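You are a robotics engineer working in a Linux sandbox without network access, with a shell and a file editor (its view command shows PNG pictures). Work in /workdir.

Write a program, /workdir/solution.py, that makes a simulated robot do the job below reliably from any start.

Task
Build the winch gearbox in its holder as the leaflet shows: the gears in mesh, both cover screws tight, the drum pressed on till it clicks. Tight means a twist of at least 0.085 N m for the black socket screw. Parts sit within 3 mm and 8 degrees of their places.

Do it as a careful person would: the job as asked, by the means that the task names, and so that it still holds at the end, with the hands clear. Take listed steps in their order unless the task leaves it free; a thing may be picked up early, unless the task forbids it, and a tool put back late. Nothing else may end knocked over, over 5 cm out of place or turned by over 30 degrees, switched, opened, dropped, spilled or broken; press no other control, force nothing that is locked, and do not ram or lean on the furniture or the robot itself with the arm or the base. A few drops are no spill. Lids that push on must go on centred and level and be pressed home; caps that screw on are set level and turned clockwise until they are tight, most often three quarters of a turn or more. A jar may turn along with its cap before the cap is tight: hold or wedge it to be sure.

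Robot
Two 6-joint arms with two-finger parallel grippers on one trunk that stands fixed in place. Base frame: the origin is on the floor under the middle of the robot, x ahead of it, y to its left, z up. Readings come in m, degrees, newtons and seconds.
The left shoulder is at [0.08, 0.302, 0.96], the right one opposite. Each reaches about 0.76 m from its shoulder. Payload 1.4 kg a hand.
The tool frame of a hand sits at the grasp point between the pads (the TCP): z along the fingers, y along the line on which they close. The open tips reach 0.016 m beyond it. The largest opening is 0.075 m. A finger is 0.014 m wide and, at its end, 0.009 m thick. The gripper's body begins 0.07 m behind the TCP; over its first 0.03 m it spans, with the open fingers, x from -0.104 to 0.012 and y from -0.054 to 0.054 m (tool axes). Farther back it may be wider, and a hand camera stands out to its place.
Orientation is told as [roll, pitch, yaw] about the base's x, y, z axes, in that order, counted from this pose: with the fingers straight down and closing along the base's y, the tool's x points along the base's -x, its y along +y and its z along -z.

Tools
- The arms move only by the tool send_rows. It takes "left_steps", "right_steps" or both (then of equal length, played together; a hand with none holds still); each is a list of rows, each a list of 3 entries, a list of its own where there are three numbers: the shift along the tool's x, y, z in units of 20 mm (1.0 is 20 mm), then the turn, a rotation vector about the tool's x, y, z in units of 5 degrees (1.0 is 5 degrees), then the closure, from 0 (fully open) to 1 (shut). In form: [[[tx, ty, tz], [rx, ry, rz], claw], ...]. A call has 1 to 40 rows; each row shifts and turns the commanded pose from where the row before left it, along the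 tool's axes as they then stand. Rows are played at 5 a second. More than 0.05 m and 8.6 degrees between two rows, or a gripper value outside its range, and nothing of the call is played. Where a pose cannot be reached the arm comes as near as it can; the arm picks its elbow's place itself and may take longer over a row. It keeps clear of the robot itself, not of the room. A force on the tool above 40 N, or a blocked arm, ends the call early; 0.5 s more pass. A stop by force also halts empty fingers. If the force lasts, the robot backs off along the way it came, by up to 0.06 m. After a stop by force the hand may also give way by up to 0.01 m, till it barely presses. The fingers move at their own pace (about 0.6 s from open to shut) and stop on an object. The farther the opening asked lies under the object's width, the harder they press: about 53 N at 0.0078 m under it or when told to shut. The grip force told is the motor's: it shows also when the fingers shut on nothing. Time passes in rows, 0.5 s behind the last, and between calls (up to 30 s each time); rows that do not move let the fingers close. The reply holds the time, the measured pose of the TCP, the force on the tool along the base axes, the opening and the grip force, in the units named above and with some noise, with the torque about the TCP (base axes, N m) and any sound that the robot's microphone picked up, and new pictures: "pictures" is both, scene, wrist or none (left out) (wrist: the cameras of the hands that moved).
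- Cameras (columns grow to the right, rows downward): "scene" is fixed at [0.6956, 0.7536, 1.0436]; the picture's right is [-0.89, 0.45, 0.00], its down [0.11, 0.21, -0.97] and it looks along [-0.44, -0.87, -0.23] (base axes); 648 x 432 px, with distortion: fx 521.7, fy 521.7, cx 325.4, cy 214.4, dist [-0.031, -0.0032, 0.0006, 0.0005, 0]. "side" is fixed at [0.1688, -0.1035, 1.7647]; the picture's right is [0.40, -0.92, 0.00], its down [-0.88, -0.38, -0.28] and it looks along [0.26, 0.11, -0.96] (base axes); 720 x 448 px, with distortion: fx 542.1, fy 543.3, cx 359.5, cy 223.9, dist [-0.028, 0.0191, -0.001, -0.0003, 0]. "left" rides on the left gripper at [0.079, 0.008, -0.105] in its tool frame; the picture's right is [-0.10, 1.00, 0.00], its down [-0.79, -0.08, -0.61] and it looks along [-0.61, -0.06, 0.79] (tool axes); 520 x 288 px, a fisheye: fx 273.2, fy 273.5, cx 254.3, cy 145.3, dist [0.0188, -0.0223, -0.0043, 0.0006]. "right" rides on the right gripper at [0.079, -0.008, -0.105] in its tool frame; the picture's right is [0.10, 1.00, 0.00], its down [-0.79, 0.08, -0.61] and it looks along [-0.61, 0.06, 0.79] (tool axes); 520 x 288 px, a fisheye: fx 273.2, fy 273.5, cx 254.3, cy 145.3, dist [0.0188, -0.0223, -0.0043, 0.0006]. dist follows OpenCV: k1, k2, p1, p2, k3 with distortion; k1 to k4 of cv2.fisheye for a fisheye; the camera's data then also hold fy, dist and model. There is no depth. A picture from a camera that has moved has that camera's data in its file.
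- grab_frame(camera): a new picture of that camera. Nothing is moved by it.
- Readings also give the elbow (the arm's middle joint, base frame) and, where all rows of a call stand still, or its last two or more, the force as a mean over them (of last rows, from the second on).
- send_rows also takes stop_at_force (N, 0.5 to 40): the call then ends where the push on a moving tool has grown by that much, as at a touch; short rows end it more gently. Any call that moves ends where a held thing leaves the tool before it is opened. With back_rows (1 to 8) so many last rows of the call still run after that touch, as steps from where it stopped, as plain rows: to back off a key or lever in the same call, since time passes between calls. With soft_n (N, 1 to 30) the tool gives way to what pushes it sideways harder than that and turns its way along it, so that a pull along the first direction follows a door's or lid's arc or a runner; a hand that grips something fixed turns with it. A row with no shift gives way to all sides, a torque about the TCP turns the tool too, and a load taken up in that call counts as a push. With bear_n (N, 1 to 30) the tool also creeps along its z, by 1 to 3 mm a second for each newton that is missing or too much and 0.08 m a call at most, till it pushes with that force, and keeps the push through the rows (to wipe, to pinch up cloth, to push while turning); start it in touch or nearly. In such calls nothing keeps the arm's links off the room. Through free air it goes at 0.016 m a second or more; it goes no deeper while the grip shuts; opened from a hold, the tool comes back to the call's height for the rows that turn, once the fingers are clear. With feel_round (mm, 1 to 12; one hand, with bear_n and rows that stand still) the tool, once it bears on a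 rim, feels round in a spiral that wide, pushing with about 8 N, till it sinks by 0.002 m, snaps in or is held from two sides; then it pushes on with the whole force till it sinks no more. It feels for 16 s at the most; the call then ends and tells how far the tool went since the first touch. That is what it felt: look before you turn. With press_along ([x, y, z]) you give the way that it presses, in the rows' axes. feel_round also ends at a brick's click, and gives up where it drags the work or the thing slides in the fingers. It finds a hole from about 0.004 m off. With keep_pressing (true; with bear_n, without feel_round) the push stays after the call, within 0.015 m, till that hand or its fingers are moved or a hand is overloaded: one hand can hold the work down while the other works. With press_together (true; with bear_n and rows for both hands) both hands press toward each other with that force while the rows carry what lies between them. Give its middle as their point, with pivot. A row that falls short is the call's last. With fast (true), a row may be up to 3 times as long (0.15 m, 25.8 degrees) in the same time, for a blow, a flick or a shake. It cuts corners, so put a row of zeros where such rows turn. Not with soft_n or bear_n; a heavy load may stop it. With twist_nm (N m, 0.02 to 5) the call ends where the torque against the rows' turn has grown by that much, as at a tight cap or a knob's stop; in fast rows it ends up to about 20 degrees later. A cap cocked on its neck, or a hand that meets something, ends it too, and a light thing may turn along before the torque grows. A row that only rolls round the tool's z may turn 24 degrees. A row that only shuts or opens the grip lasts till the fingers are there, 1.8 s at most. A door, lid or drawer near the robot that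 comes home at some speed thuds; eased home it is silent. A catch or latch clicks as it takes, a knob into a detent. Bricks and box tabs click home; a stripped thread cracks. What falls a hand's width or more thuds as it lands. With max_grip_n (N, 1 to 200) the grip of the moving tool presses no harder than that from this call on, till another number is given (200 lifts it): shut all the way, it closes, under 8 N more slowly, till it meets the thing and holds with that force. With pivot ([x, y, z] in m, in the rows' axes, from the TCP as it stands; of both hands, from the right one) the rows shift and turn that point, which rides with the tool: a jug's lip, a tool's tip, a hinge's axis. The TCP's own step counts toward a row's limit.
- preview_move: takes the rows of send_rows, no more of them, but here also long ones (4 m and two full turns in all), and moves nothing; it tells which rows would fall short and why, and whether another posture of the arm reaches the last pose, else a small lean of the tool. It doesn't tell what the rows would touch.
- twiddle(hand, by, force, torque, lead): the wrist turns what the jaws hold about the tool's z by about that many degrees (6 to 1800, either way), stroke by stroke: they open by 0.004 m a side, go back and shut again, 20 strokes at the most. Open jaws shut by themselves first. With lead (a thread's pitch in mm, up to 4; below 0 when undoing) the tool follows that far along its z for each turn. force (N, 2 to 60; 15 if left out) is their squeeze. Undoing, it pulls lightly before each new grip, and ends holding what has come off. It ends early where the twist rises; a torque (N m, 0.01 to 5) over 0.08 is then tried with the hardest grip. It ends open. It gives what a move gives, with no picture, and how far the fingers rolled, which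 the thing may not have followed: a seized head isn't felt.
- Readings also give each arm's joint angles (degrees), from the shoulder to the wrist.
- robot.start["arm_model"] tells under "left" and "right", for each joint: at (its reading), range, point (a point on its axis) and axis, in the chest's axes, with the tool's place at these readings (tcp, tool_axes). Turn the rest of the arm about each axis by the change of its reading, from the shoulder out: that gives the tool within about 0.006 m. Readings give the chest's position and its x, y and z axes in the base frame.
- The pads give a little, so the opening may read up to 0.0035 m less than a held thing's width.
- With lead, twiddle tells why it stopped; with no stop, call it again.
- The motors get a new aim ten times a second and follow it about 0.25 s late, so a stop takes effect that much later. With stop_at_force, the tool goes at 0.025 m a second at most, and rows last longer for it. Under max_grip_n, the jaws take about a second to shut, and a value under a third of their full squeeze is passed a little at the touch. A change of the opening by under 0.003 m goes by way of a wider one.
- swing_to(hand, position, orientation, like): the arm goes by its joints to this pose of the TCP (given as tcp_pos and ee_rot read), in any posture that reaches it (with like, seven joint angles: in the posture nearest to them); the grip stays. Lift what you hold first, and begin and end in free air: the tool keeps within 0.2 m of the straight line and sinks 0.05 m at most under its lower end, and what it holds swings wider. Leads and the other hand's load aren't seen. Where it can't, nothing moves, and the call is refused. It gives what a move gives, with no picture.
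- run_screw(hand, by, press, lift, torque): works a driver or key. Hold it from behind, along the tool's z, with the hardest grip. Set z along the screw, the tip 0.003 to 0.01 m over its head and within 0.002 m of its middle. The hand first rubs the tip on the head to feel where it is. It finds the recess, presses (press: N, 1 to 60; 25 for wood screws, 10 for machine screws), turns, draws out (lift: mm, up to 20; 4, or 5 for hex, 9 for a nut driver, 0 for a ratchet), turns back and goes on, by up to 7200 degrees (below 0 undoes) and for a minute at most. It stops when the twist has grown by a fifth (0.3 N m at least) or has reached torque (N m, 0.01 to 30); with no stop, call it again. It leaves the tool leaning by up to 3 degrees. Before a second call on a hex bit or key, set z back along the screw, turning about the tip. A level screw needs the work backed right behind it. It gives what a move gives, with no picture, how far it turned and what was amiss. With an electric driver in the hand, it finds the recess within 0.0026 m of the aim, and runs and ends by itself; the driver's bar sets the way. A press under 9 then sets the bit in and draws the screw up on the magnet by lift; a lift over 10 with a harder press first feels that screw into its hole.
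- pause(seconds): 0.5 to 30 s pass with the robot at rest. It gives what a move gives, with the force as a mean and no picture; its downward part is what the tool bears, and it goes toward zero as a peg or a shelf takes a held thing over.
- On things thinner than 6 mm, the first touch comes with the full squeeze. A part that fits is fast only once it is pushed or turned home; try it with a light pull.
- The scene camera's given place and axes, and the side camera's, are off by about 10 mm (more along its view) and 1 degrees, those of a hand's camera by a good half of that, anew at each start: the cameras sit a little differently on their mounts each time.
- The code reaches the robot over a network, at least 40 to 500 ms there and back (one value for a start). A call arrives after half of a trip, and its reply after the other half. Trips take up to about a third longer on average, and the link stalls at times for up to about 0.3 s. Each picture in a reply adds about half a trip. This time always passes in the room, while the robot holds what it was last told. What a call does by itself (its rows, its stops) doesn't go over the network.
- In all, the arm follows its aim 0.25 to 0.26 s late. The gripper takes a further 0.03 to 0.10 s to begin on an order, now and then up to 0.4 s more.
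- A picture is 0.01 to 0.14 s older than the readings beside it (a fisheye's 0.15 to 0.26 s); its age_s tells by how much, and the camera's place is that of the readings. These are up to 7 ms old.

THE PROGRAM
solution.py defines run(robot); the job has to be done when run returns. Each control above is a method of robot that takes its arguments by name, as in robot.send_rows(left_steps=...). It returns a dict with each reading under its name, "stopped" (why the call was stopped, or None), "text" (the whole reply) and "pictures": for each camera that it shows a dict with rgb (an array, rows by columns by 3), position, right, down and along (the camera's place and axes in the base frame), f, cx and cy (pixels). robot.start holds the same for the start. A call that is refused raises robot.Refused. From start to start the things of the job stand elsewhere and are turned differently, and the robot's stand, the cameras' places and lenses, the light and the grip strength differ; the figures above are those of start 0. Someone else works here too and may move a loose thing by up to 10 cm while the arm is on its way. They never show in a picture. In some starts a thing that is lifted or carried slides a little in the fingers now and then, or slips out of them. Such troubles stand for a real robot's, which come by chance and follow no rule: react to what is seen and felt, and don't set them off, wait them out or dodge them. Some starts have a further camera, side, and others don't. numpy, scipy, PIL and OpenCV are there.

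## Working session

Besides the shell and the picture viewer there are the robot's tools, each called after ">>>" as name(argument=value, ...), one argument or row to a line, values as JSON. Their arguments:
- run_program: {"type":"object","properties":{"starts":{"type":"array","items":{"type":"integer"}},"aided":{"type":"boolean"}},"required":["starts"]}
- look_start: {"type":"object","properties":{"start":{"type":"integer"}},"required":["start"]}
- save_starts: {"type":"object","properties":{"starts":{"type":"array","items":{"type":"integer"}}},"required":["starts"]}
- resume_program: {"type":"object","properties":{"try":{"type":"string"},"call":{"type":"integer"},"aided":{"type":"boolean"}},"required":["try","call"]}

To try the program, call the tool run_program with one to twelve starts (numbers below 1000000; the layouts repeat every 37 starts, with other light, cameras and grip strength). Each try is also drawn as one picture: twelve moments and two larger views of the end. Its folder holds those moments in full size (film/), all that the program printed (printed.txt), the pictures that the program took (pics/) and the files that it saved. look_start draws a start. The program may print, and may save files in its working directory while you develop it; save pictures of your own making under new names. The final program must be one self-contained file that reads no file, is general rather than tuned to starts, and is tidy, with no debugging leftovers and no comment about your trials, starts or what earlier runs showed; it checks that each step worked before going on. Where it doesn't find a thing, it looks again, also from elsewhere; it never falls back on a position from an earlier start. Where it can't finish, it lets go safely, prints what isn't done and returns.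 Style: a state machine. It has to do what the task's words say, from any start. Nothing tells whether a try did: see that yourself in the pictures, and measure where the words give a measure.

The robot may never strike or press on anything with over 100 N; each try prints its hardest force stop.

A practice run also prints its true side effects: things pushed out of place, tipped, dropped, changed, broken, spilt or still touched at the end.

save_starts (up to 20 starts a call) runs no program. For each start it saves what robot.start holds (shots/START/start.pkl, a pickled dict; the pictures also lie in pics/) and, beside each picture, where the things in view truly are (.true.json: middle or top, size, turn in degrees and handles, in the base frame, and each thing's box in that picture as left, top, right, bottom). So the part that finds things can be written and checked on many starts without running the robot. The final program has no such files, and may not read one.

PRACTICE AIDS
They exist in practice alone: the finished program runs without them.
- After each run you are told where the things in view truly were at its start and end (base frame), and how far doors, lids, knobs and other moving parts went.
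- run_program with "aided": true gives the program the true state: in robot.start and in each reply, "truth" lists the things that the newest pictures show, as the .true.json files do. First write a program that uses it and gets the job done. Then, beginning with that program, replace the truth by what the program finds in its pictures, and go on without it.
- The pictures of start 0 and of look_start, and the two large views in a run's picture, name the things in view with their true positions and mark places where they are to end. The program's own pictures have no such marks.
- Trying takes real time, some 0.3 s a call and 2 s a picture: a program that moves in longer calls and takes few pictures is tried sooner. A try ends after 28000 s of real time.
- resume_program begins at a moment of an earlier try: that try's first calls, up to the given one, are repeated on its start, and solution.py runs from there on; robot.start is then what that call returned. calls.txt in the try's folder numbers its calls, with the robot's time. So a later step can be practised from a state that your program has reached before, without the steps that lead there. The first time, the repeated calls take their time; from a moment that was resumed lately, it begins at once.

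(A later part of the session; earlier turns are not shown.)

```bash
cd /workdir && cat src/a_geom.py src/c_arm.py src/e_relief.py
```

```text
"""Builds the winch gearbox in its holder, in the order of the leaflet.

The hand cameras find their own place from the grid of the cutting mat, and
that corrects the arms' readings. Each part is found by its colour, measured
by its edges, carried on a path that is checked against a model of the table
top, put in by sight and touch, and looked at again before the next step.
Lengths are in metres, angles in degrees unless a name says otherwise.
"""
import collections
import copy
import functools
import itertools

import cv2
import numpy as np

MM = 0.001
TABLE = 0.740                       # height of the table top
MAT = TABLE + 0.5 * MM              # height of the cutting mat's face
GRID = 0.020                        # pitch of the lines on the mat
UP = np.array([0.0, 0.0, 1.0])
FINGERS_DOWN = np.diag([-1.0, 1.0, -1.0])
NEXT, LAST = np.array([1, 2, 0]), np.array([2, 0, 1])
HANDS = ('left', 'right')
SIDE = {'left': 1.0, 'right': -1.0}


class Trouble(Exception):
    """A step did not go as it should; the text says what was seen or felt."""


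# --------------------------------------------------------------------------
# Poses
# --------------------------------------------------------------------------

def norm(v):
    return np.sqrt(np.square(v).sum(-1))


def unit(v):
    return v / (norm(v)[..., None] + 1e-12)


def cross(a, b):
    return a.take(NEXT, -1) * b.take(LAST, -1) - a.take(LAST, -1) * b.take(NEXT, -1)


def turn(rotvec):
    return cv2.Rodrigues(np.asarray(rotvec, float))[0]


def rotvec(R):
    return cv2.Rodrigues(R)[0].ravel()


def angle_between(A, B):
    return np.degrees(np.arccos(np.clip((np.trace(A.T @ B) - 1) / 2, -1, 1)))


def wrap(angle, period=360.0):
    return (angle + period / 2) % period - period / 2


def spin(yaw):
    return turn(UP * np.radians(yaw))


def attitude(yaw, tilt, roll=0.0):
    """Tool axes: the fingers lean by tilt toward the heading yaw, and by roll to its left."""
    return spin(yaw) @ turn([np.radians(roll), 0, 0]) @ turn([0, -np.radians(tilt), 0]) @ FINGERS_DOWN


def at(xy, z):
    return np.array([xy[0], xy[1], z], float)


class Pose:
    """A frame: its origin p, and its axes as the columns of R."""

    def __init__(self, p, R=None):
        self.p = np.array(p, float)
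        self.R = np.eye(3) if R is None else np.array(R, float)

    def __matmul__(self, other):
        if isinstance(other, Pose):
            return Pose(self.p + self.R @ other.p, self.R @ other.R)
        return np.asarray(other) @ self.R.T + self.p

    def inv(self):
        return Pose(-self.R.T @ self.p, self.R.T)

    def shifted(self, shift):
        return Pose(self.p + shift, self.R)

    def nudged(self, step):
        """Turned about its origin by step[:3] (radians) and shifted by step[3:]."""
        return Pose(self.p + step[3:], turn(step[:3]) @ self.R)

    def minus(self, other):
        return np.concatenate([rotvec(self.R @ other.R.T), self.p - other.p])

    def toward(self, other, share):
        return self.nudged(other.minus(self) * share)

    @property
    def yaw(self):
        """Heading of a tool frame, told by its closing axis."""
        return np.degrees(np.arctan2(-self.R[0, 1], self.R[1, 1]))

    @property
    def tilt(self):
        return np.degrees(np.arctan2(-self.R[2, 0], -self.R[2, 2]))

    @property
    def roll(self):
        return np.degrees(np.arcsin(self.R[2, 1]))


# --------------------------------------------------------------------------
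# The arms
# --------------------------------------------------------------------------

UPPER_ARM, FOREARM, WRIST_LINK = 0.264, 0.2522, 0.074
WRIST_IN_TOOL = np.array([-0.044, 0.0, -0.1663])
ELBOW_CRANK = 13.76
PLAY = 0.009                                # radians: more than the play of the first joint
# The robot keeps these balls on its hand (tool frame, and radius) clear of its trunk's front top edge (x and z).
HAND_BALLS = np.array([[x, y * side, z, radius] for side in (-1, 1) for x, y, z, radius in (
    (-1, 26, 2, 26), (-31, 34, 1, 13), (-3, 36, -35, 26), (74, 0, -142, 46))]) * MM
BEAM_CORNER = np.array([0.148, 0.850])
SQUARES = np.array([[i, j, 0] for i in range(-2, 3) for j in range(-2, 3)]) * GRID


def arm_base(hand):
    return np.array([0.06, 0.3 * SIDE[hand], 0.96])


def posture(hand, pose):
    """Points on the six joint axes, those axes, and how far the pose is within reach.

    The last is a length: the least of what is left of the arm's stretch, of the room before
    the trunk and of the joints' ranges, with a degree counted as two millimetres.
    """
    base, wrist, fingers = arm_base(hand), pose @ WRIST_IN_TOOL, pose.R[:, 2]
    out = unit(at(wrist - base, 0))
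    pitch = np.array([-out[1], out[0], 0.0])
    link = unit(fingers - pitch * (fingers @ pitch))
    shoulder, knuckle = base + 0.02 * out, wrist - WRIST_LINK * link
    span = norm(knuckle - shoulder)
    reach = np.clip(span, 0.05, UPPER_ARM + FOREARM - 1e-5)
    upper = (np.arctan2((knuckle - shoulder) @ out, knuckle[2] - shoulder[2])
             - np.arccos((UPPER_ARM ** 2 + reach ** 2 - FOREARM ** 2) / (2 * UPPER_ARM * reach)))
    bend = np.arccos((reach ** 2 - UPPER_ARM ** 2 - FOREARM ** 2) / (2 * UPPER_ARM * FOREARM))
    elbow = shoulder + UPPER_ARM * (np.sin(upper) * out + np.cos(upper) * UP)
    swivel = cross(pitch, link)
    elbow_angle = np.degrees(bend) + ELBOW_CRANK
    wrist_angle = wrap(np.degrees(np.arctan2(link @ out, link[2]) - upper) - elbow_angle)
    roll_angle = np.degrees(np.arccos(np.clip(swivel @ pose.R[:, 0], -1, 1)))
    across = -SIDE[hand] * np.degrees(np.arctan2(out[1], out[0]))
    beam = norm(np.maximum((pose @ HAND_BALLS[:, :3])[:, ::2] - BEAM_CORNER, 0)) - HAND_BALLS[:, 3]
    spare = min(UPPER_ARM + FOREARM - span, beam.min(),
                2 * MM * min(170 - elbow_angle, 87 - abs(wrist_angle), 118 - roll_angle, 66 - across))
    return (np.array([base, shoulder, elbow, knuckle, wrist, wrist]),
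            np.array([UP, pitch, pitch, pitch, swivel, fingers]), spare)


class Correction:
    """Maps the pose that an arm reads to its true pose over the mat; learnt from pictures.

    Its terms are six joint offsets, the sag of four joints under their load, and a small
    turn and shift of the tool and a shift of the base.
    """
    MEAN = np.r_[np.zeros(6), np.radians([0.02, 0.15, 0.5, 0.4]), np.zeros(9)]
    SIGMA = np.r_[np.radians([0.5, 0.5, 0.8, 1.6, 1.5, 1.5, 0.03, 0.12, 0.2, 0.3, 0.35, 0.35, 0.35]),
                  np.array([1.5, 1.5, 1.5, 20, 20, 2]) * MM]
    MASSES = np.array([1.0, 1.0, 0.45, 0.4, 0.7])
    SCATTER = np.diag(np.square(np.r_[np.radians([0.28] * 3), [1.0 * MM] * 3]))

    def __init__(self, hand):
        self.hand = hand
        self.terms = self.MEAN.copy()
        self.covariance = np.diag(self.SIGMA ** 2)
        self.looks = []             # the latest readings, each with the pose that was seen at it
        self.rests = []             # and with what the terms leave unexplained of that

    def model(self, read):
        """The true pose by the terms alone, and how it changes with them."""
        points, axes, _ = posture(self.hand, read)
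        centres = np.array([(points[1] + points[2]) / 2, (points[2] + points[3]) / 2,
                            0.3 * points[3] + 0.7 * points[4], points[4], read @ np.array([-0.04, 0, -0.1])])
        moments = (cross(UP, axes[1:5, None]) * (centres - points[1:5, None])).sum(2)
        loads = -9.81 * np.triu(moments) @ self.MASSES
        angles = self.terms[:6] + np.r_[0, self.terms[6:10] * loads, 0]
        pose = read @ Pose(self.terms[13:16], turn(self.terms[10:13]))
        for point, axis, angle in zip(points[::-1], axes[::-1], angles[::-1]):
            R = turn(axis * angle)
            pose = Pose(point - R @ point, R) @ pose
        joints = np.r_[axes.T, cross(axes, pose.p - points).T]
        tool = np.kron(np.eye(2), pose.R)
        return pose.shifted(self.terms[16:]), np.c_[joints, joints[:, 1:5] * loads, tool, np.eye(6)[:, 3:]]

    def true(self, read):
        rest = np.zeros(6)
        for where, miss in self.rests:
            away = norm(read.p - where.p) + angle_between(read.R, where.R) * 2 * MM
            rest += (miss - rest) * np.exp(-(away / 0.06) ** 2)
        return self.model(read)[0].nudged(rest)

    def read(self, true, rounds=4):
        """The reading at which the tool truly has this pose."""
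        pose = true
        for _ in range(rounds):
            pose = pose.nudged(true.minus(self.true(pose)))
        return pose

    def doubt(self, read):
        J = self.model(read)[1]
        return J @ self.covariance @ J.T + self.SCATTER

    def learn(self, read, seen, covariance):
        """Takes in a pose that is known but for whole squares of the grid; None if it can't be."""
        pose, J = self.model(read)
        spread = J @ self.covariance @ J.T + self.SCATTER + covariance
        expected = self.true(read)
        misses = np.array([seen.shifted(shift).minus(expected) for shift in SQUARES])
        surprises = (misses * np.linalg.solve(spread, misses.T).T).sum(1)
        if surprises.min() > 70:
            return None
        seen = seen.shifted(SQUARES[surprises.argmin()])
        miss = seen.minus(pose)
        gain = self.covariance @ J.T @ np.linalg.inv(spread * max(1, miss @ np.linalg.solve(spread, miss) / 15))
        self.terms = self.terms + gain @ miss
        self.covariance = self.covariance - gain @ J @ self.covariance
        self.looks = self.looks[-2:] + [(read, seen)]
        self.rests = [(where, pose.minus(self.model(where)[0])) for where, pose in self.looks]
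        return seen

    def shift_base(self, shift):
        self.terms[16:] += shift
        self.looks = []


class Arm:
    """One arm with its gripper and camera. All poses given to it and by it are true poses."""

    def __init__(self, robot, hand):
        self.robot, self.hand = robot, hand
        self.correction = Correction(hand)
        self.reply = robot.start
        self.aim = self.reading()
        self.claw = 0.0
        self.nominal = self.reading().inv() @ camera_pose(robot.start['pictures'][hand])
        self.mount = None
        self.barred = []            # poses that have proved to be of no use
        self.clicked = False        # whether a catch has been heard since this was last cleared

    def value(self, name):
        return self.reply[f'{self.hand}_{name}']

    def reading(self):
        about_x, about_y, about_z = (turn(v) for v in np.diag(np.radians(self.value('ee_rot'))))
        return Pose(self.value('tcp_pos'), about_z @ about_y @ about_x @ FINGERS_DOWN)

    @property
    def pose(self):
        return self.correction.true(self.reading())

    @property
    def width(self):
        return self.value('gripper_width')

    @property
    def force(self):
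        return np.array(self.reply.get(f'{self.hand}_mean force', self.value('wrist_force')))

    def spare(self, pose, rise=0.0):
        """How far a pose is within reach, and the one so much above it."""
        read = self.correction.read(pose, 1)
        return min(posture(self.hand, read.shifted(UP * z))[2] for z in {0.0, rise})

    def beside(self, pose):
        """A pose from which the way to this one takes up the first joint's play, always to the same side."""
        return pose.shifted(cross(pose.p - arm_base(self.hand), UP) * PLAY)

    def rows(self, start, goal, step, swing=8.0):
        """Rows that lead straight from one commanded pose to another."""
        local = start.inv() @ goal
        twist = rotvec(local.R)
        count = int(np.ceil(max(norm(local.p) / step, np.degrees(norm(twist)) / swing, 1e-6)))
        return [[(turn(-twist * k / count) @ local.p / count / 0.02).tolist(),
                 (np.degrees(twist) / count / 5).tolist(), self.claw] for k in range(count)]

    def still(self, count):
        return [[[0, 0, 0], [0, 0, 0], self.claw]] * count

    def send(self, rows, aim, **options):
        """Plays rows, and tells why they were stopped. aim is where they leave the command."""
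        for k in range(0, len(rows), 40):
            self.reply = self.robot.send_rows(**{f'{self.hand}_steps': rows[k:k + 40]}, **options)
            self.clicked |= any(sound in str(self.reply.get('heard')) for sound in ('snap', 'click'))
            if self.reply['stopped'] or 'out of reach' in self.reply['text']:
                aim = self.reading()
                break
        self.aim = aim
        if 'left the tool' in (self.reply['stopped'] or ''):
            raise Trouble('the part has slipped out of the fingers')
        return self.reply['stopped']

    def path(self, poses, step, swing=8.0):
        """Rows through these poses, and the commanded pose at their end."""
        rows, aim = [], self.aim
        for pose in poses:
            goal = self.correction.read(pose)
            rows += self.rows(aim, goal, step, swing)
            aim = goal
        return rows, aim

    def can_pass(self, poses):
        """Whether the robot says that the arm would get through these poses."""
        rows, _ = self.path(poses[::-(1 + len(poses) // 40)][::-1], 1.0, 180)
        return 'fall short' not in self.robot.preview_move(**{f'{self.hand}_steps': rows})['text']

    def move(self, *poses, step=0.03, learn=0.0, opening=None, **options):
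        """Goes through the poses on straight lines, with the fingers set first; why it was stopped, if it was.

        The joints' friction leaves the hand off its command. What it leaves after a way down
        repeats itself, and the share learn of it is taken out of the ways that follow.
        """
        if opening is not None:
            self.claw = 1 - opening / OPENING
        rows, aim = self.path(poses, step)
        stopped = self.send(self.still(2 * (opening is not None)) + rows, aim, **options)
        now = self.reading()
        self.aim = self.aim.toward(now, 0.8 if norm(self.aim.p - now.p) > 4.5 * MM else learn)
        return stopped

    def touch(self, depth, force):
        """Goes slowly straight down, by depth at the most; whether the hand met something."""
        start = self.aim
        goal = self.shifted_aim(-UP * depth)
        stopped = self.send(self.rows(start, goal, 1.5 * MM), goal, stop_at_force=force)
        if stopped:
            now = self.reading()
            self.aim = start.toward(goal, (start.p[2] - now.p[2]) / (start.p[2] - goal.p[2])).toward(now, 0.3)
        return bool(stopped)

    def shifted_aim(self, way):
        now = self.reading()
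        return self.aim.nudged(self.correction.read(self.correction.true(now).shifted(way)).minus(now))

    def shift(self, way, step=2 * MM, settle=0, **options):
        """Goes on by this way from where the command stands."""
        aim = self.shifted_aim(way)
        return self.send(self.rows(self.aim, aim, step) + self.still(settle), aim, **options)

    def twist(self, angle, torque):
        """Turns the tool slowly about its own z, by angle at the most; whether it met this torque."""
        count = int(np.ceil(angle / 2))
        rows = [[[0, 0, 0], [0, 0, angle / count / 5], self.claw]] * count
        return 'torque' in (self.send(rows, self.aim @ Pose([0, 0, 0], spin(angle)), twist_nm=torque) or '')

    def wiggle(self, point, yaws, sink=0.0, **options):
        """Turns through these angles about the upright line through a point, sinking at the start."""
        now = self.reading()
        true = self.correction.true(now)
        rows, aim = [], self.aim
        for count, yaw in enumerate(yaws, 1):
            pose = Pose(point + spin(yaw) @ (true.p - point) - UP * sink * min(1, count / 3), spin(yaw) @ true.R)
            goal = self.aim.nudged(self.correction.read(pose).minus(now))
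            rows += self.rows(aim, goal, 0.01)
            aim = goal
        return self.send(rows, aim, **options)

    def set_opening(self, width, **options):
        self.claw = float(np.clip(1 - width / OPENING, 0, 1))
        return self.send(self.still(2), self.aim, **options)

    def snap(self):
        """A picture with the pose that the arm reads. Pictures are late, so the arm rests for a row first."""
        self.send(self.still(1), self.aim, pictures='wrist')
        return dict(self.reply['pictures'][self.hand], read=self.reading())

    def look(self, picture=None):
        """A picture with the camera's true pose. What it tells is learnt by the correction."""
        picture = picture or self.snap()
        read = picture['read']
        tool = self.correction.true(read)
        shot = Shot(picture, tool @ self.mount)
        shot.hidden = gripper_mask(shot, tool, self.width) | trunk_mask(shot)
        lever = np.eye(6)
        lever[3:, :3] = cross(np.eye(3), shot.pose.p - tool.p).T
        doubt = lever @ self.correction.doubt(read) @ lever.T
        found = locate_on_grid(shot, 2.5 * np.sqrt(np.diag(doubt)))
        back = np.linalg.inv(lever)
        seen = found and self.correction.learn(read, found[0] @ self.mount.inv(), back @ found[1] @ back.T)
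        shot.located = seen is not None
        shot.tool = seen or tool
        shot.pose = shot.tool @ self.mount
        return shot


# --------------------------------------------------------------------------
# Room for the gripper
# --------------------------------------------------------------------------

# What each finger touches with: boxes of (lower end, upper end, front, thickness), tool frame.
FINGER_BOXES = np.array([[15.8, 4.3, -6.5, 9.3], [4.3, -11.2, -33, 10.3], [-11.2, -13.4, -33, 16],
                         [-13.4, -33, -54, 18.3], [-33, -47, -83, 24], [-47, -70, -104, 27]]) * MM
HEEL = np.array([7.5, 0, 15.8]) * MM        # the fingertips' corner toward the camera
TOE = np.array([-6.5, 0, 15.8]) * MM        # and the one away from it
BODY_BOXES = np.array([[[-104, -54, -100], [12, 54, -70]], [[-80, -36, -200], [-8, 36, -100]],
                       [[0, -14, -135], [80, 14, -112]], [[68, -24, -142], [95, 24, -100]],
                       [[95, -24, -142], [110, 24, -112]]]) * MM


def box_skin(low, high, step):
    """Points on the faces of a box."""
    counts = np.ceil((np.array(high) - low) / step).astype(int) + 1
    index = np.indices(counts).reshape(3, -1).T
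    index = index[((index == 0) | (index == counts - 1)).any(1)]
    return low + index * (np.array(high) - low) / (counts - 1)


@functools.lru_cache(maxsize=None)
def gripper_skin(width):
    """Points on the gripper at this opening."""
    half = width / 2
    finger = [box_skin([front, half, top], [HEEL[0], half + thick, end], 4 * MM if end > -0.02 else 7 * MM)
              for end, top, front, thick in FINGER_BOXES]
    finger = np.concatenate(finger)
    return np.concatenate([finger, finger * [1, -1, 1]] + [box_skin(*b, 9 * MM) for b in BODY_BOXES])


@functools.lru_cache(maxsize=None)
def headroom(width):
    """The room that each point of gripper_skin is to keep under it."""
    return np.interp(-gripper_skin(width)[:, 2], np.array([-5, -4, 30, 70]) * MM, np.array([0, 1.5, 3, 8]) * MM)


def tips_at(point, R):
    """The tool's pose with the fingertips' lowest corner level with point, and their pads over it."""
    tilt = Pose(point, R).tilt
    corner, ahead = (HEEL, 1) if tilt > -1 else (TOE, -1)
    return Pose(point + cross(UP, R[:, 1]) * ahead * np.interp(abs(tilt), (0, 20, 45), (6.5, 4, 0.5)) * MM - R @ corner, R)


class Relief:
    """The height of everything on the table, in cells of a millimetre."""
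    CORNER, SIZE = np.array([0.0, -0.55]), (900, 1150)
    MARGINS = (1, 2, 3, 5, 8, 12)

    def __init__(self, ground, solids):
        """ground is a coarser map of heights in millimetres; solids are sets of points."""
        heights = cv2.resize(ground, self.SIZE[::-1], interpolation=cv2.INTER_NEAREST)
        layer = np.zeros_like(heights)
        for points in sorted(solids, key=lambda points: points[:, 2].max()):
            cells = np.rint((points[:, :2] - self.CORNER)[:, ::-1] / MM * 8).astype(np.int32)
            cv2.fillConvexPoly(layer, cv2.convexHull(cells), round((points[:, 2].max() - TABLE) / MM), shift=3)
        self.layers = {m: cv2.dilate(np.maximum(heights, layer), disc(m)) for m in self.MARGINS}
        self.caution = 1.0          # the share of the gripper's headroom that is kept

    def daring(self):
        relief = copy.copy(self)
        relief.caution = 0.15
        return relief

    def under(self, points, margin):
        cells = np.rint((points[..., :2] - self.CORNER) / MM).astype(int)
        rows, columns = (np.clip(cells[..., k], 0, self.SIZE[k] - 1) for k in (0, 1))
        return TABLE + self.layers[margin][rows, columns] * MM

    def room(self, pose, *widths):
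        """Millimetres that the gripper has to its sides at this pose, at each opening; 0 if none."""
        points = pose @ np.concatenate([gripper_skin(w) for w in widths])
        points[:, 2] -= self.caution * np.concatenate([headroom(w) for w in widths])
        room = 0
        for margin in self.MARGINS:
            if (points[:, 2] < self.under(points, margin)).any():
                break
            room = margin
        return room

    def lift(self, points):
        """How far the points have to rise to pass over everything."""
        return (self.under(points, self.MARGINS[-1]) - points[..., 2]).max()

    def seen(self, eye, points):
        """The share of the points to which the eye has a clear line."""
        way = np.arange(6, 135, 3)[:, None, None] * MM
        lines = points + unit(eye - points) * way
        return np.mean((lines[..., 2] > self.under(lines, 1) - MM).all(0))
```

```bash
cd /workdir && cat src/b_shot.py src/d_shapes.py
```

```text
# --------------------------------------------------------------------------
# Pictures
# --------------------------------------------------------------------------

def sample(image, uv):
    return cv2.remap(image, uv[..., 0].astype(np.float32), uv[..., 1].astype(np.float32),
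                     cv2.INTER_CUBIC, borderMode=cv2.BORDER_REPLICATE)


def disc(radius):
    return cv2.getStructuringElement(cv2.MORPH_ELLIPSE, (2 * radius + 1,) * 2)


def grown(mask, radius):
    change = cv2.dilate if radius > 0 else cv2.erode
    return change(mask.astype(np.uint8), disc(abs(radius))) > 0


def camera_pose(picture):
    u, _, v = np.linalg.svd(np.array([picture['right'], picture['down'], picture['along']]).T)
    return Pose(picture['position'], u @ v)


class Shot:
    """A picture of a hand camera, with its fisheye lens and its place."""

    def __init__(self, picture, pose):
        self.rgb = picture['rgb'].astype(np.float32)
        self.focal = np.array([picture['f'], picture.get('fy', picture['f'])])
        self.centre = np.array([picture['cx'], picture['cy']])
        self.dist = np.array(picture['dist'], float)
        self.pose = pose
        self.tool = None
        self.located = False
        self.hidden = np.zeros(self.rgb.shape[:2], bool)
        self.mat_colour = np.array([62.0, 104.0, 92.0])

    def labels(self):
        mat = mat_mask(self.rgb) & ~self.hidden
        if mat.sum() > 3000:
            self.mat_colour = np.median(self.rgb[mat], 0)
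        return colour_labels(self.rgb, self.mat_colour)

    def coloured(self, names, crop=np.s_[:]):
        return np.array([name in names for name in COLOURS])[self.labels[crop]] & ~self.hidden[crop]

    def bend(self, theta):
        k, t = self.dist, theta * theta
        return 1 + t * (k[0] + t * (k[1] + t * (k[2] + t * k[3])))

    def project(self, points):
        local = (np.asarray(points) - self.pose.p) @ self.pose.R
        r = norm(local[..., :2]) + 1e-12
        theta = np.minimum(np.arctan2(r, local[..., 2]), 1.4)
        return local[..., :2] * (theta * self.bend(theta) / r)[..., None] * self.focal + self.centre

    def rays(self, uv):
        """Directions in the camera's own axes."""
        m = (np.asarray(uv, float) - self.centre) / self.focal
        theta = r = norm(m) + 1e-12
        for _ in range(6):
            theta = r / self.bend(theta)
        return np.concatenate([m * (np.sin(theta) / r)[..., None], np.cos(theta)[..., None]], -1)

    def on_level(self, uv, z):
        d = self.rays(uv) @ self.pose.R.T
        return self.pose.p + d * ((z - self.pose.p[2]) / np.minimum(d[..., 2], -0.02))[..., None]

    def shows(self, uv, margin=3):
        """Which pixels lie in the picture and not behind the gripper."""
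        h, w = self.hidden.shape
        u, v = np.rint(uv[..., 0]).astype(int), np.rint(uv[..., 1]).astype(int)
        inside = (u >= margin) & (u < w - margin) & (v >= margin) & (v < h - margin)
        return inside & ~self.hidden[np.clip(v, 0, h - 1), np.clip(u, 0, w - 1)]

    def paint(self, solids):
        """Mask of convex solids, each given by points on it."""
        mask = np.zeros(self.hidden.shape, np.uint8)
        for points in solids:
            hull = cv2.convexHull(np.rint(self.project(points) * 8).astype(np.int32))
            cv2.fillConvexPoly(mask, hull, 1, shift=3)
        return mask > 0

    def across(self, points, tangents):
        """Pixels of points on edges, and the directions across those edges."""
        uv = self.project(points)
        along = unit(self.project(points + tangents * 1e-4) - uv)
        return uv, np.c_[along[:, 1], -along[:, 0]]

    def edges(self, uv, normals, reach, image=None, sign=0):
        """Offset along each normal to the clearest edge within reach, and its contrast."""
        image = self.rgb if image is None else image
        t = np.arange(-reach - 1, reach + 1.01, 0.5)
        line = uv[:, None] + normals[:, None] * t[None, :, None]
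        aside = np.c_[-normals[:, 1], normals[:, 0]][:, None]
        strip = sum(sample(image, line + aside * a) for a in (-0.8, 0, 0.8)) / 3
        step = (strip[:, 2:] - strip[:, :-2]).reshape(len(uv), len(t) - 2, -1)
        size = norm(step) * (step.sum(2) * np.reshape(sign, (-1, 1)) >= 0)
        i = np.argmax(size[:, 1:-1] * np.exp(-(t[2:-2] / reach) ** 2 / 2), 1) + 1
        a, b, c = (size[np.arange(len(i)), i + k] for k in (-1, 0, 1))
        peak = np.clip((a - c) / np.minimum(a - 2 * b + c, -1e-6), -1, 1) / 4
        return t[1:-1][i] + peak, b * (b >= a) * (b >= c)


def mat_mask(rgb):
    r, g, b = cv2.split(cv2.GaussianBlur(rgb, (0, 0), 1.0) + 2)
    return (g > 1.15 * r) & (g > 0.93 * b) & (g > 30) & (b > 0.55 * g)


# Colours relative to the mat's: log of red over green, log of blue over green, log of the
# brightness; then how much each of these varies.
COLOURS = {
    'mat': (0.03, 0.00, 0.00, 0.08, 0.04, 0.35),
    'table': (0.62, -0.14, 0.40, 0.07, 0.06, 0.35),
    'beech': (0.69, -0.31, 0.25, 0.06, 0.08, 0.45),
    'glass': (0.26, 0.12, 0.12, 0.07, 0.035, 0.20),
    'white': (0.46, 0.07, 0.55, 0.07, 0.05, 0.50),
    'grey': (0.46, 0.17, -0.25, 0.07, 0.06, 0.25),
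    'black': (0.30, 0.12, -1.30, 0.25, 0.15, 0.42),
    'bronze': (0.75, -0.70, -0.10, 0.13, 0.28, 0.60),
    'orange': (1.07, -0.60, 0.00, 0.12, 0.25, 0.50),
    'red': (1.45, 0.07, -0.10, 0.20, 0.10, 0.50),
    'blue': (0.05, 0.80, 0.00, 0.14, 0.15, 0.50),
    'purple': (0.69, 0.66, 0.30, 0.10, 0.17, 0.45),
}


def colour_labels(rgb, mat_colour):
    """For each pixel, the number of the likeliest of COLOURS."""
    r, g, b = cv2.split(np.log((cv2.GaussianBlur(rgb, (0, 0), 0.7) + 3) / np.float32(mat_colour + 3)))
    features = (r - g, b - g, (r + g + b) / 3)
    costs = [sum(((f - c[k]) / c[k + 3]) ** 2 + 2 * np.log(c[k + 3]) for k, f in enumerate(features))
             for c in COLOURS.values()]
    return np.argmin(costs, 0).astype(np.uint8)


def grid_points(shot):
    """Pixels on the mat's lines, and the directions across those lines."""
    on_mat = grown(mat_mask(shot.rgb) & ~shot.hidden, -3)
    on_mat[:3] = on_mat[-3:] = on_mat[:, :3] = on_mat[:, -3:] = False
    light = cv2.GaussianBlur(np.log(shot.rgb @ np.float32([0.4, 0.4, 0.2]) + 8), (0, 0), 1.1)
    gx, gy, xx, yy, xy = (cv2.Sobel(light, cv2.CV_32F, a, b) / (8 if a + b == 1 else 4)
                          for a, b in ((1, 0), (0, 1), (2, 0), (0, 2), (1, 1)))
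    half = np.hypot((xx - yy) / 2, xy)
    sharp, flat = (xx + yy) / 2 - half, (xx + yy) / 2 + half
    angle = np.arctan2(-2 * xy, yy - xx) / 2
    t = -(gx * np.cos(angle) + gy * np.sin(angle)) / np.minimum(sharp, -1e-6)
    du, dv = t * np.cos(angle), t * np.sin(angle)
    ridge = on_mat & (sharp < -0.006) & (abs(du) < 0.55) & (abs(dv) < 0.55) & (abs(flat) < -0.6 * sharp)
    weight = np.where(on_mat & (sharp < 0), sharp * sharp, 0)
    c, s = (cv2.GaussianBlur(weight * f(2 * angle), (0, 0), 1.8)[ridge] for f in (np.cos, np.sin))
    v, u = np.nonzero(ridge)
    angle = np.arctan2(s, c) / 2
    return np.c_[u + du[ridge], v + dv[ridge]], np.c_[np.cos(angle), np.sin(angle)]


def locate_on_grid(shot, sigma):
    """The camera's pose that puts the mat's lines on multiples of GRID, and its covariance.

    sigma is how far off shot.pose may be (three radians, three metres). The fit starts on a
    patch and grows from there. None if the lines do not agree on a pose.
    """
    uv, normals = grid_points(shot)
    prior = shot.pose
    spots = shot.on_level(uv, MAT)
    run = unit(shot.on_level(uv + normals[:, ::-1] * [-1, 1], MAT) - spots)
    keep = (norm(spots - prior.p) < 0.4) & (unit(spots - prior.p)[:, 2] < -0.3) & (abs(run).max(1) > 0.93)
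    if keep.sum() < 120:
        return None
    uv, normals, spots, run = uv[keep], normals[keep], spots[keep], run[keep]
    rays, axis = shot.rays(uv), (abs(run[:, 0]) > abs(run[:, 1])).astype(int)
    rows = np.arange(len(uv))
    pixel = abs((shot.on_level(uv + normals, MAT) - spots)[rows, axis]) + 1e-5
    stiffness = np.diag(1 / np.square(sigma))

    seeds = spots[::max(1, len(spots) // 60)]
    patches = norm(spots[None] - seeds[:, None]) < 0.035
    waves = np.array([(patches & (axis == k)) @ np.exp(2j * np.pi * spots[:, k] / GRID) for k in (0, 1)])
    merit = abs(waves).min(0)
    best = None
    for _ in range(5):
        seed = np.argmax(merit)
        merit[norm(seeds - seeds[seed]) < 0.04] *= 0.3
        pose = prior.shifted(at(-np.angle(waves[:, seed]) * GRID / 2 / np.pi, 0))
        away = norm(spots - seeds[seed])
        for radius in (35, 35, 45, 55, 70, 85, 100, 130, 170, 220, 500, 999, 999, 999, 999):
            d = rays @ pose.R.T
            arm = d * ((MAT - pose.p[2]) / d[:, 2])[:, None]
            miss = wrap((pose.p + arm)[rows, axis], GRID) / pixel
            slope = np.eye(3)[axis] - np.outer(d[rows, axis] / d[:, 2], UP)
            J = np.c_[cross(arm, slope), slope] / pixel[:, None]
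            scale = 0.7 if radius == 999 else np.maximum(2 * MM / pixel, 0.7)
            weight = (away < radius * MM) / (1 + (miss / scale) ** 2) ** 2
            H = (J.T * weight) @ J + stiffness
            pose = pose.nudged(-np.linalg.solve(H, J.T @ (weight * miss) + stiffness @ pose.minus(prior)))
        share = np.mean(abs(miss) < 0.7)
        if best is None or share > best[0]:
            best = share, pose, np.linalg.inv(H)
        if share > 0.8:
            break
    share, pose, covariance = best
    if share < 0.6:
        return None
    return pose.shifted(at(-np.round((pose.p - prior.p) / GRID) * GRID, 0)), covariance


# --------------------------------------------------------------------------
# The gripper's shape, in the tool frame
# --------------------------------------------------------------------------

OPENING = 0.075
TIP = 12.5 * MM                     # how far the fingertips reach beyond the TCP
BACK = 7 * MM                       # the fingers' face toward the camera
FINGER_Z = np.array([12.5, 4.5, -3.5, -11.5, -19.5, -33.5, -48.5, -59, -72]) * MM
FINGER_THICK = np.array([2.06, 3.47, 4.92, 6.23, 9.05, 15.0, 21.2, 26, 27]) * MM
FINGER_FRONT = np.array([[7, -0.7, 12.5], [-3.5, -0.66, 12.5], [-13.85, -0.48, 2.5], [-22.5, -0.12, -7.5],
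                         [-31.4, 0.54, -17.5], [-40.8, 1.2, -27.5], [-68, 2, -47], [-104, 3, -57],
                         [-104, 3, -72]]) * MM


def finger_outline(width):
    """Points and tangents on the outline of both open fingers, as their camera sees it."""
    def outer(z):
        return np.c_[np.full(len(z), BACK), np.interp(-z, -FINGER_Z, FINGER_THICK), z]

    def front(s):
        return np.array([np.interp(s, range(len(FINGER_FRONT)), c) for c in FINGER_FRONT.T]).T

    z, s = np.linspace(11, -48, 30) * MM, np.linspace(0.2, 5, 25)
    points = np.r_[outer(z), front(s), [[BACK, 0.7 * MM, TIP]] * 3] + [0, width / 2, 0]
    tangents = unit(np.r_[outer(z - MM) - outer(z + MM), front(s - 0.05) - front(s + 0.05), [[0, 1, 0]] * 3])
    return np.r_[points, points * [1, -1, 1]], np.r_[tangents, -tangents * [1, -1, 1]]


def finger_sections(width):
    """The four corners of each finger at each height of FINGER_Z."""
    front = np.interp(-FINGER_Z, -FINGER_FRONT[1:, 2], FINGER_FRONT[1:, 0])
    one = np.array([[[x, width / 2 + y, z] for x in (BACK, f) for y in (-0.6 * MM, t)]
                    for z, t, f in zip(FINGER_Z, FINGER_THICK, front)])
    return one, one * [1, -1, 1]


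def gripper_mask(shot, tool, width):
    solids = [tool @ finger[k:k + 2].reshape(-1, 3)
              for finger in finger_sections(width) for k in range(len(FINGER_Z) - 1)]
    solids += [tool @ np.array([[x, y + dy, z] for x in (0.012, -0.104) for dy in (0, 0.02)
                                for z in (-0.064, -0.09)]) for y in np.arange(-0.07, 0.06, 0.02)]
    return grown(shot.paint(solids), 2)


def camera_on_tool(pictures, nominal, width):
    """Where the camera truly sits on the tool, from the fingers' outline in its pictures."""
    points, tangents = finger_outline(width)
    shots = [Shot(picture, nominal) for picture in pictures]
    view = shots[0]
    light = np.mean([cv2.GaussianBlur(np.log(s.rgb.max(2) + 10), (0, 0), 2) for s in shots], 0)

    def contrast(shift):
        view.pose = nominal.shifted(shift)
        uv, normals = view.across(points, tangents)
        outside, inside = sample(light, np.stack([uv + 3 * normals, uv - 3 * normals]))
        return np.clip(outside - inside, -0.4, 0.4).sum()

    steps = np.arange(-12, 13) * 2 * MM
    shifts = np.stack(np.meshgrid(steps, steps[4:-4], steps), -1).reshape(-1, 3)
    pose = nominal.shifted(max(shifts[norm(shifts) < 0.028], key=contrast))
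    stiffness = np.diag(1 / np.square([0.007] * 3 + [0.008] * 3))
    for reach in (6, 4, 3, 2, 2, 2):
        view.pose = pose
        uv, normals = view.across(points, tangents)
        J = np.zeros((len(uv), 6))
        for k in range(6):
            view.pose = pose.nudged(np.eye(6)[k] * 1e-5)
            J[:, k] = ((view.project(points) - uv) * normals).sum(1) / 1e-5
        H, g = stiffness.copy(), -stiffness @ pose.minus(nominal)
        for shot in shots:
            offset, strength = shot.edges(uv, normals, reach, sign=1)
            weight = np.clip(strength / 20, 0, 1) ** 2 / (1 + (offset * 4 / reach) ** 2) * 8 / len(shots)
            H += (J.T * weight) @ J
            g += J.T @ (weight * offset)
        pose = pose.nudged(np.linalg.solve(H, g))
    return pose


# --------------------------------------------------------------------------
# The shapes of the parts, and fitting them to pictures
# --------------------------------------------------------------------------

CORNERS = np.array([[-1, -1], [-1, 1], [1, 1], [1, -1]])


def ring(radius, z, count=24, centre=(0.0, 0.0)):
    """Points and tangents on a level circle."""
    a = np.arange(count) * 2 * np.pi / count
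    return (at(centre, z) + radius * np.c_[np.cos(a), np.sin(a), 0 * a], np.c_[-np.sin(a), np.cos(a), 0 * a])


def line(a, b, count=8):
    """Points and tangents on a straight edge, without its ends."""
    a, b = np.array(a, float), np.array(b, float)
    return a + (b - a) * np.linspace(0.1, 0.9, count)[:, None], np.tile(unit(b - a), (count, 1))


def box(half, low, high, centre=(0.0, 0.0)):
    """The corners of an upright box."""
    return np.array([at(centre + corner * half, z) for corner in CORNERS for z in (low, high)])


def joined(edges):
    return np.concatenate([e[0] for e in edges]), np.concatenate([e[1] for e in edges])


class Round:
    """A part that is round about its upright axis, given in millimetres from its foot.

    steps are its cylinders (radius, bottom, top); teeth reach beyond those named in toothed.
    """

    def __init__(self, steps, bore=0.0, toothed=()):
        self.steps = np.array(steps, float) * MM
        self.bore = bore * MM
        self.outer = self.steps.copy()
        self.outer[list(toothed), 0] += 1.5 * MM
        self.smooth = np.delete(self.steps, list(toothed), 0)
        self.height = self.steps[-1, 2]
        self.radius = self.outer[:, 0].max()

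    def outline(self, eye):
        """The edges seen from eye, all in the part's own frame."""
        edges = [ring(self.bore, self.height)] if self.bore else []
        for r, low, high in self.smooth:
            edges += [ring(r, z, 24 if r < 0.012 else 48) for z in (low, high)]
            for side in (-1, 1):
                a = np.arctan2(eye[1], eye[0]) + side * np.arccos(r / max(r, norm(eye[:2])))
                flank = r * np.array([np.cos(a), np.sin(a)])
                edges.append(line(at(flank, low), at(flank, high), 1 + int((high - low) / (1.2 * MM))))
        points, tangents = joined(edges)
        d = eye - points + 1e-9
        seen = np.ones(len(points), bool)
        for r, low, high in self.steps:
            t0, t1 = np.sort([(z - points[:, 2]) / d[:, 2] for z in (low + 0.05 * MM, high - 0.05 * MM)], 0)
            t0 = np.maximum(t0, 0)
            t = np.clip(-(points * d)[:, :2].sum(1) / (norm(d[:, :2]) ** 2 + 1e-12), t0, t1)
            seen &= (t1 <= t0) | (norm((points + t[:, None] * d)[:, :2]) > r - 0.05 * MM)
        return points[seen], tangents[seen]

    def solids(self):
        """Points on each of its cylinders."""
        return [np.r_[ring(r, low)[0], ring(r, high)[0]] for r, low, high in self.outer]

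    def skin(self):
        return np.concatenate(self.solids() + [np.zeros((1, 3))])


# The case, in a frame on the table under its middle; its length runs along y.
CASE_HALF = np.array([27, 66]) * MM
FLOOR, POST_TOP = 16 * MM, 42 * MM
POST_HALF, POST_SPAN = 14 * MM, np.array([51, 65]) * MM
IN, MID, OUT = 38 * MM, 8 * MM, -22 * MM
SHAFT_TOPS = {IN: 50.5 * MM, MID: 50.5 * MM, OUT: 65.5 * MM}
SCREW_HOLES = (58 * MM, -58 * MM)
CASE_SOLIDS = [box(CASE_HALF, 4 * MM, FLOOR)] + [
    box((POST_HALF, np.ptp(POST_SPAN) / 2), FLOOR, POST_TOP, (0, s * POST_SPAN.mean())) for s in (-1, 1)]
HOLDER = [box(np.array(half) * MM, 0, top * MM, np.array(centre) * side * MM) for side in (-1, 1)
          for half, top, centre in (((3, 72), 12, (29, 0)), ((32, 3), 12, (0, 69)), ((32, 7), 6, (0, 78)))]
HOLDER_HALF = np.array([37, 87]) * MM

# The block with the shafts and the key, and the cover's rest, in frames of the same kind.
BLOCK_HALF, BLOCK_TOP, HOLE_FLOOR = np.array([26, 104]) * MM, 24 * MM, 8 * MM
BLOCK_HOLES, KEY_HOLE = np.array([85, 51, 17, -17, -51]) * MM, -85 * MM
BLOCK = box(BLOCK_HALF, 0, BLOCK_TOP)
KEY_STEM = box((5 * MM, 5 * MM), 0, 80 * MM, (0, KEY_HOLE))
KEY_HANDLE = box((34 * MM, 8 * MM), 78 * MM, 94 * MM, (0, KEY_HOLE))
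REST_TOP = 10 * MM
REST_BARS = [box((32 * MM, 5 * MM), 0, REST_TOP, (0, y)) for y in (-43 * MM, 43 * MM)]

# The robot's own trunk, in the base frame.
TRUNK = box((0.073, 0.46), TABLE, 0.868, (0.073, 0))


def trunk_mask(shot):
    front, _, top = TRUNK.max(0)
    rows, columns = shot.hidden.shape
    pixels = np.dstack(np.meshgrid(np.arange(2, columns, 4), np.arange(2, rows, 4)))
    ahead = shot.on_level(pixels, min(top, shot.pose.p[2] - MM))[..., 0]
    return cv2.resize(ahead, (columns, rows)) < front + 0.016


class Cover:
    """The clear plate, in a frame under its middle with the case's axes."""
    height = 6 * MM
    radius = norm(CASE_HALF)

    def outline(self, eye):
        edges = [ring(3.3 * MM, self.height, 12, (0, y)) for y in (IN, MID, OUT) + SCREW_HOLES]
        for a, b in zip(CORNERS * CASE_HALF, np.roll(CORNERS, 1, 0) * CASE_HALF):
            facing = (eye[:2] - a) @ (a + b) > 0
            edges.append(line(at(a, self.height * (not facing)), at(b, self.height * (not facing)),
                              int(norm(a - b) / (2.5 * MM))))
        return joined(edges)

    def solids(self):
        return [box(CASE_HALF, 0, self.height)]

    def skin(self):
        return np.array([at(CASE_HALF * (x, y), 0) for x in np.linspace(-1, 1, 5) for y in np.linspace(-1, 1, 11)])


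SHAPES = {
    'bush': Round([(5.7, 0, 8), (8.4, 8, 13.5)], bore=3.1),
    'short shaft': Round([(3, 0, 43)]),
    'long shaft': Round([(3, 0, 58)]),
    'spacer': Round([(5.5, 0, 9)], bore=3.2),
    'orange gear': Round([(22.5, 0, 9), (7.5, 9, 18)], bore=3.1, toothed=(0, 1)),
    'pinion': Round([(7.5, 0, 9), (5.4, 9, 18)], bore=3.0, toothed=(0,)),
    'blue gear': Round([(22.5, 0, 9)], bore=3.1, toothed=(0,)),
    'cover': Cover(),
    'screw': Round([(2.8, 0, 10), (4.8, 10, 16)]),
    'drum': Round([(15, 0, 2), (8.5, 2, 20), (15, 20, 22)]),
}
SHAFTS = ('short shaft', 'long shaft')
REVERSIBLE = SHAFTS + ('spacer',)

# The angles from upright at which each part can come to rest on a level face.
LEANS = {kind: (0,) for kind in SHAPES} | {
    'bush': (0, 71, 180), 'short shaft': (90,), 'long shaft': (90,), 'spacer': (0, 90),
    'pinion': (0, 90, 180), 'screw': (0, 75, 180), 'drum': (0, 90)}
TIPPING = {'bush': 25, 'screw': 10}         # beyond this lean, the top-heavy ones may fall over


def case_outline(eye):
    w = CASE_HALF[0]
    edges = [ring(6 * MM, FLOOR, centre=(0, y)) for y in (IN, MID, OUT)]
    edges += [ring(2.75 * MM, POST_TOP, 16, (0, y)) for y in SCREW_HOLES]
    for s in (-1, 1):
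        edges.append(line([s * w, -0.05, FLOOR], [s * w, 0.05, FLOOR], 30))
        for y in POST_SPAN * s:
            edges.append(line([-POST_HALF, y, POST_TOP], [POST_HALF, y, POST_TOP], 12))
        for x in (-POST_HALF, POST_HALF):
            edges.append(line([x, s * POST_SPAN[0], POST_TOP], [x, s * POST_SPAN[1], POST_TOP]))
    return joined(edges)


def block_outline(eye):
    corners = [at(corner * BLOCK_HALF, BLOCK_TOP) for corner in CORNERS]
    edges = [line(a, b, int(norm(a - b) / (4 * MM))) for a, b in zip(corners, np.roll(corners, 1, 0))]
    return joined(edges + [ring(3.3 * MM, BLOCK_TOP, 12, (0, y)) for y in BLOCK_HOLES])


def above(shape, level):
    """The outline of a shape without what lies under a level of its own frame."""
    def outline(eye):
        points, tangents = shape.outline(eye)
        return points[points[:, 2] >= level], tangents[points[:, 2] >= level]
    return outline


def freedom(turns=(0, 0, 0), shifts=(0, 0, 0), axes=np.eye(3)):
    """Covariance of a pose that may be off by these degrees and millimetres along the axes."""
    B = np.kron(np.eye(2), axes)
    return B @ np.diag(np.square(np.r_[np.radians(turns), np.array(shifts) * MM] + 1e-6)) @ B.T


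def align(shot, outline, pose, covariance, search=0):
    """The pose that lays an outline on the picture's edges, and the share of it found there.

    With search, the best of the shifts up to that many sigmas is taken as the start.
    """
    def edges_at(pose):
        points, tangents = outline(pose.inv() @ shot.pose.p)
        points = pose @ points
        uv, normals = shot.across(points, tangents @ pose.R.T)
        seen = shot.shows(uv)
        points, uv, normals = points[seen], uv[seen], normals[seen]
        slope = np.array([((shot.project(points + d * 1e-5) - uv) * normals).sum(1) for d in np.eye(3)]).T / 1e-5
        return uv, normals, np.c_[cross(points - pose.p, slope), slope]

    prior, stiffness = pose, np.linalg.inv(covariance)
    uv, normals, J = edges_at(pose)
    if len(uv) < 12:
        return pose, 0.0
    if search:
        pose = pose.shifted(best_shift(shot, pose, outline, covariance[3:, 3:] * search ** 2))
    for reach in (3, 2, 1.5, 1.5):
        uv, normals, J = edges_at(pose)
        if len(uv) < 12:
            return pose, 0.0
        offset, contrast = shot.edges(uv, normals, reach)
        weight = 4 * np.clip(contrast / 12, 0, 1) ** 2 / (1 + (offset * 3 / reach) ** 2) ** 2
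        H = (J.T * weight) @ J + stiffness
        pose = pose.nudged(np.linalg.solve(H, J.T @ (weight * offset) - stiffness @ pose.minus(prior)))
    return pose, float(np.mean((abs(offset) < 0.7) * np.clip(contrast / 10, 0, 1)))


def best_shift(shot, pose, outline, spread):
    """The shift within the ellipsoid spread at which the outline meets the most contrast."""
    points, tangents = outline(pose.inv() @ shot.pose.p)
    points = pose @ points
    normals = shot.across(points, tangents @ pose.R.T)[1]
    sizes, axes = np.linalg.eigh(spread)
    pixel = norm(pose.p - shot.pose.p) / shot.focal[0]
    counts = np.minimum(np.ceil(np.sqrt(sizes[1:]) / pixel / 1.2), 14).astype(int)
    grid = np.stack(np.meshgrid(*(np.linspace(-1, 1, 2 * n + 1) for n in counts)), -1).reshape(-1, 2)
    grid = grid[norm(grid) <= 1]
    shifts = (grid * np.sqrt(sizes[1:])) @ axes[:, 1:].T
    uv = shot.project(points + shifts[:, None])
    contrast = norm(sample(shot.rgb, uv + normals) - sample(shot.rgb, uv - normals))
    merit = (np.sqrt(np.minimum(contrast, 60)) * shot.shows(uv)).mean(1)
    return shifts[np.argmax(merit * (1 - 0.1 * norm(grid) ** 2))]
```

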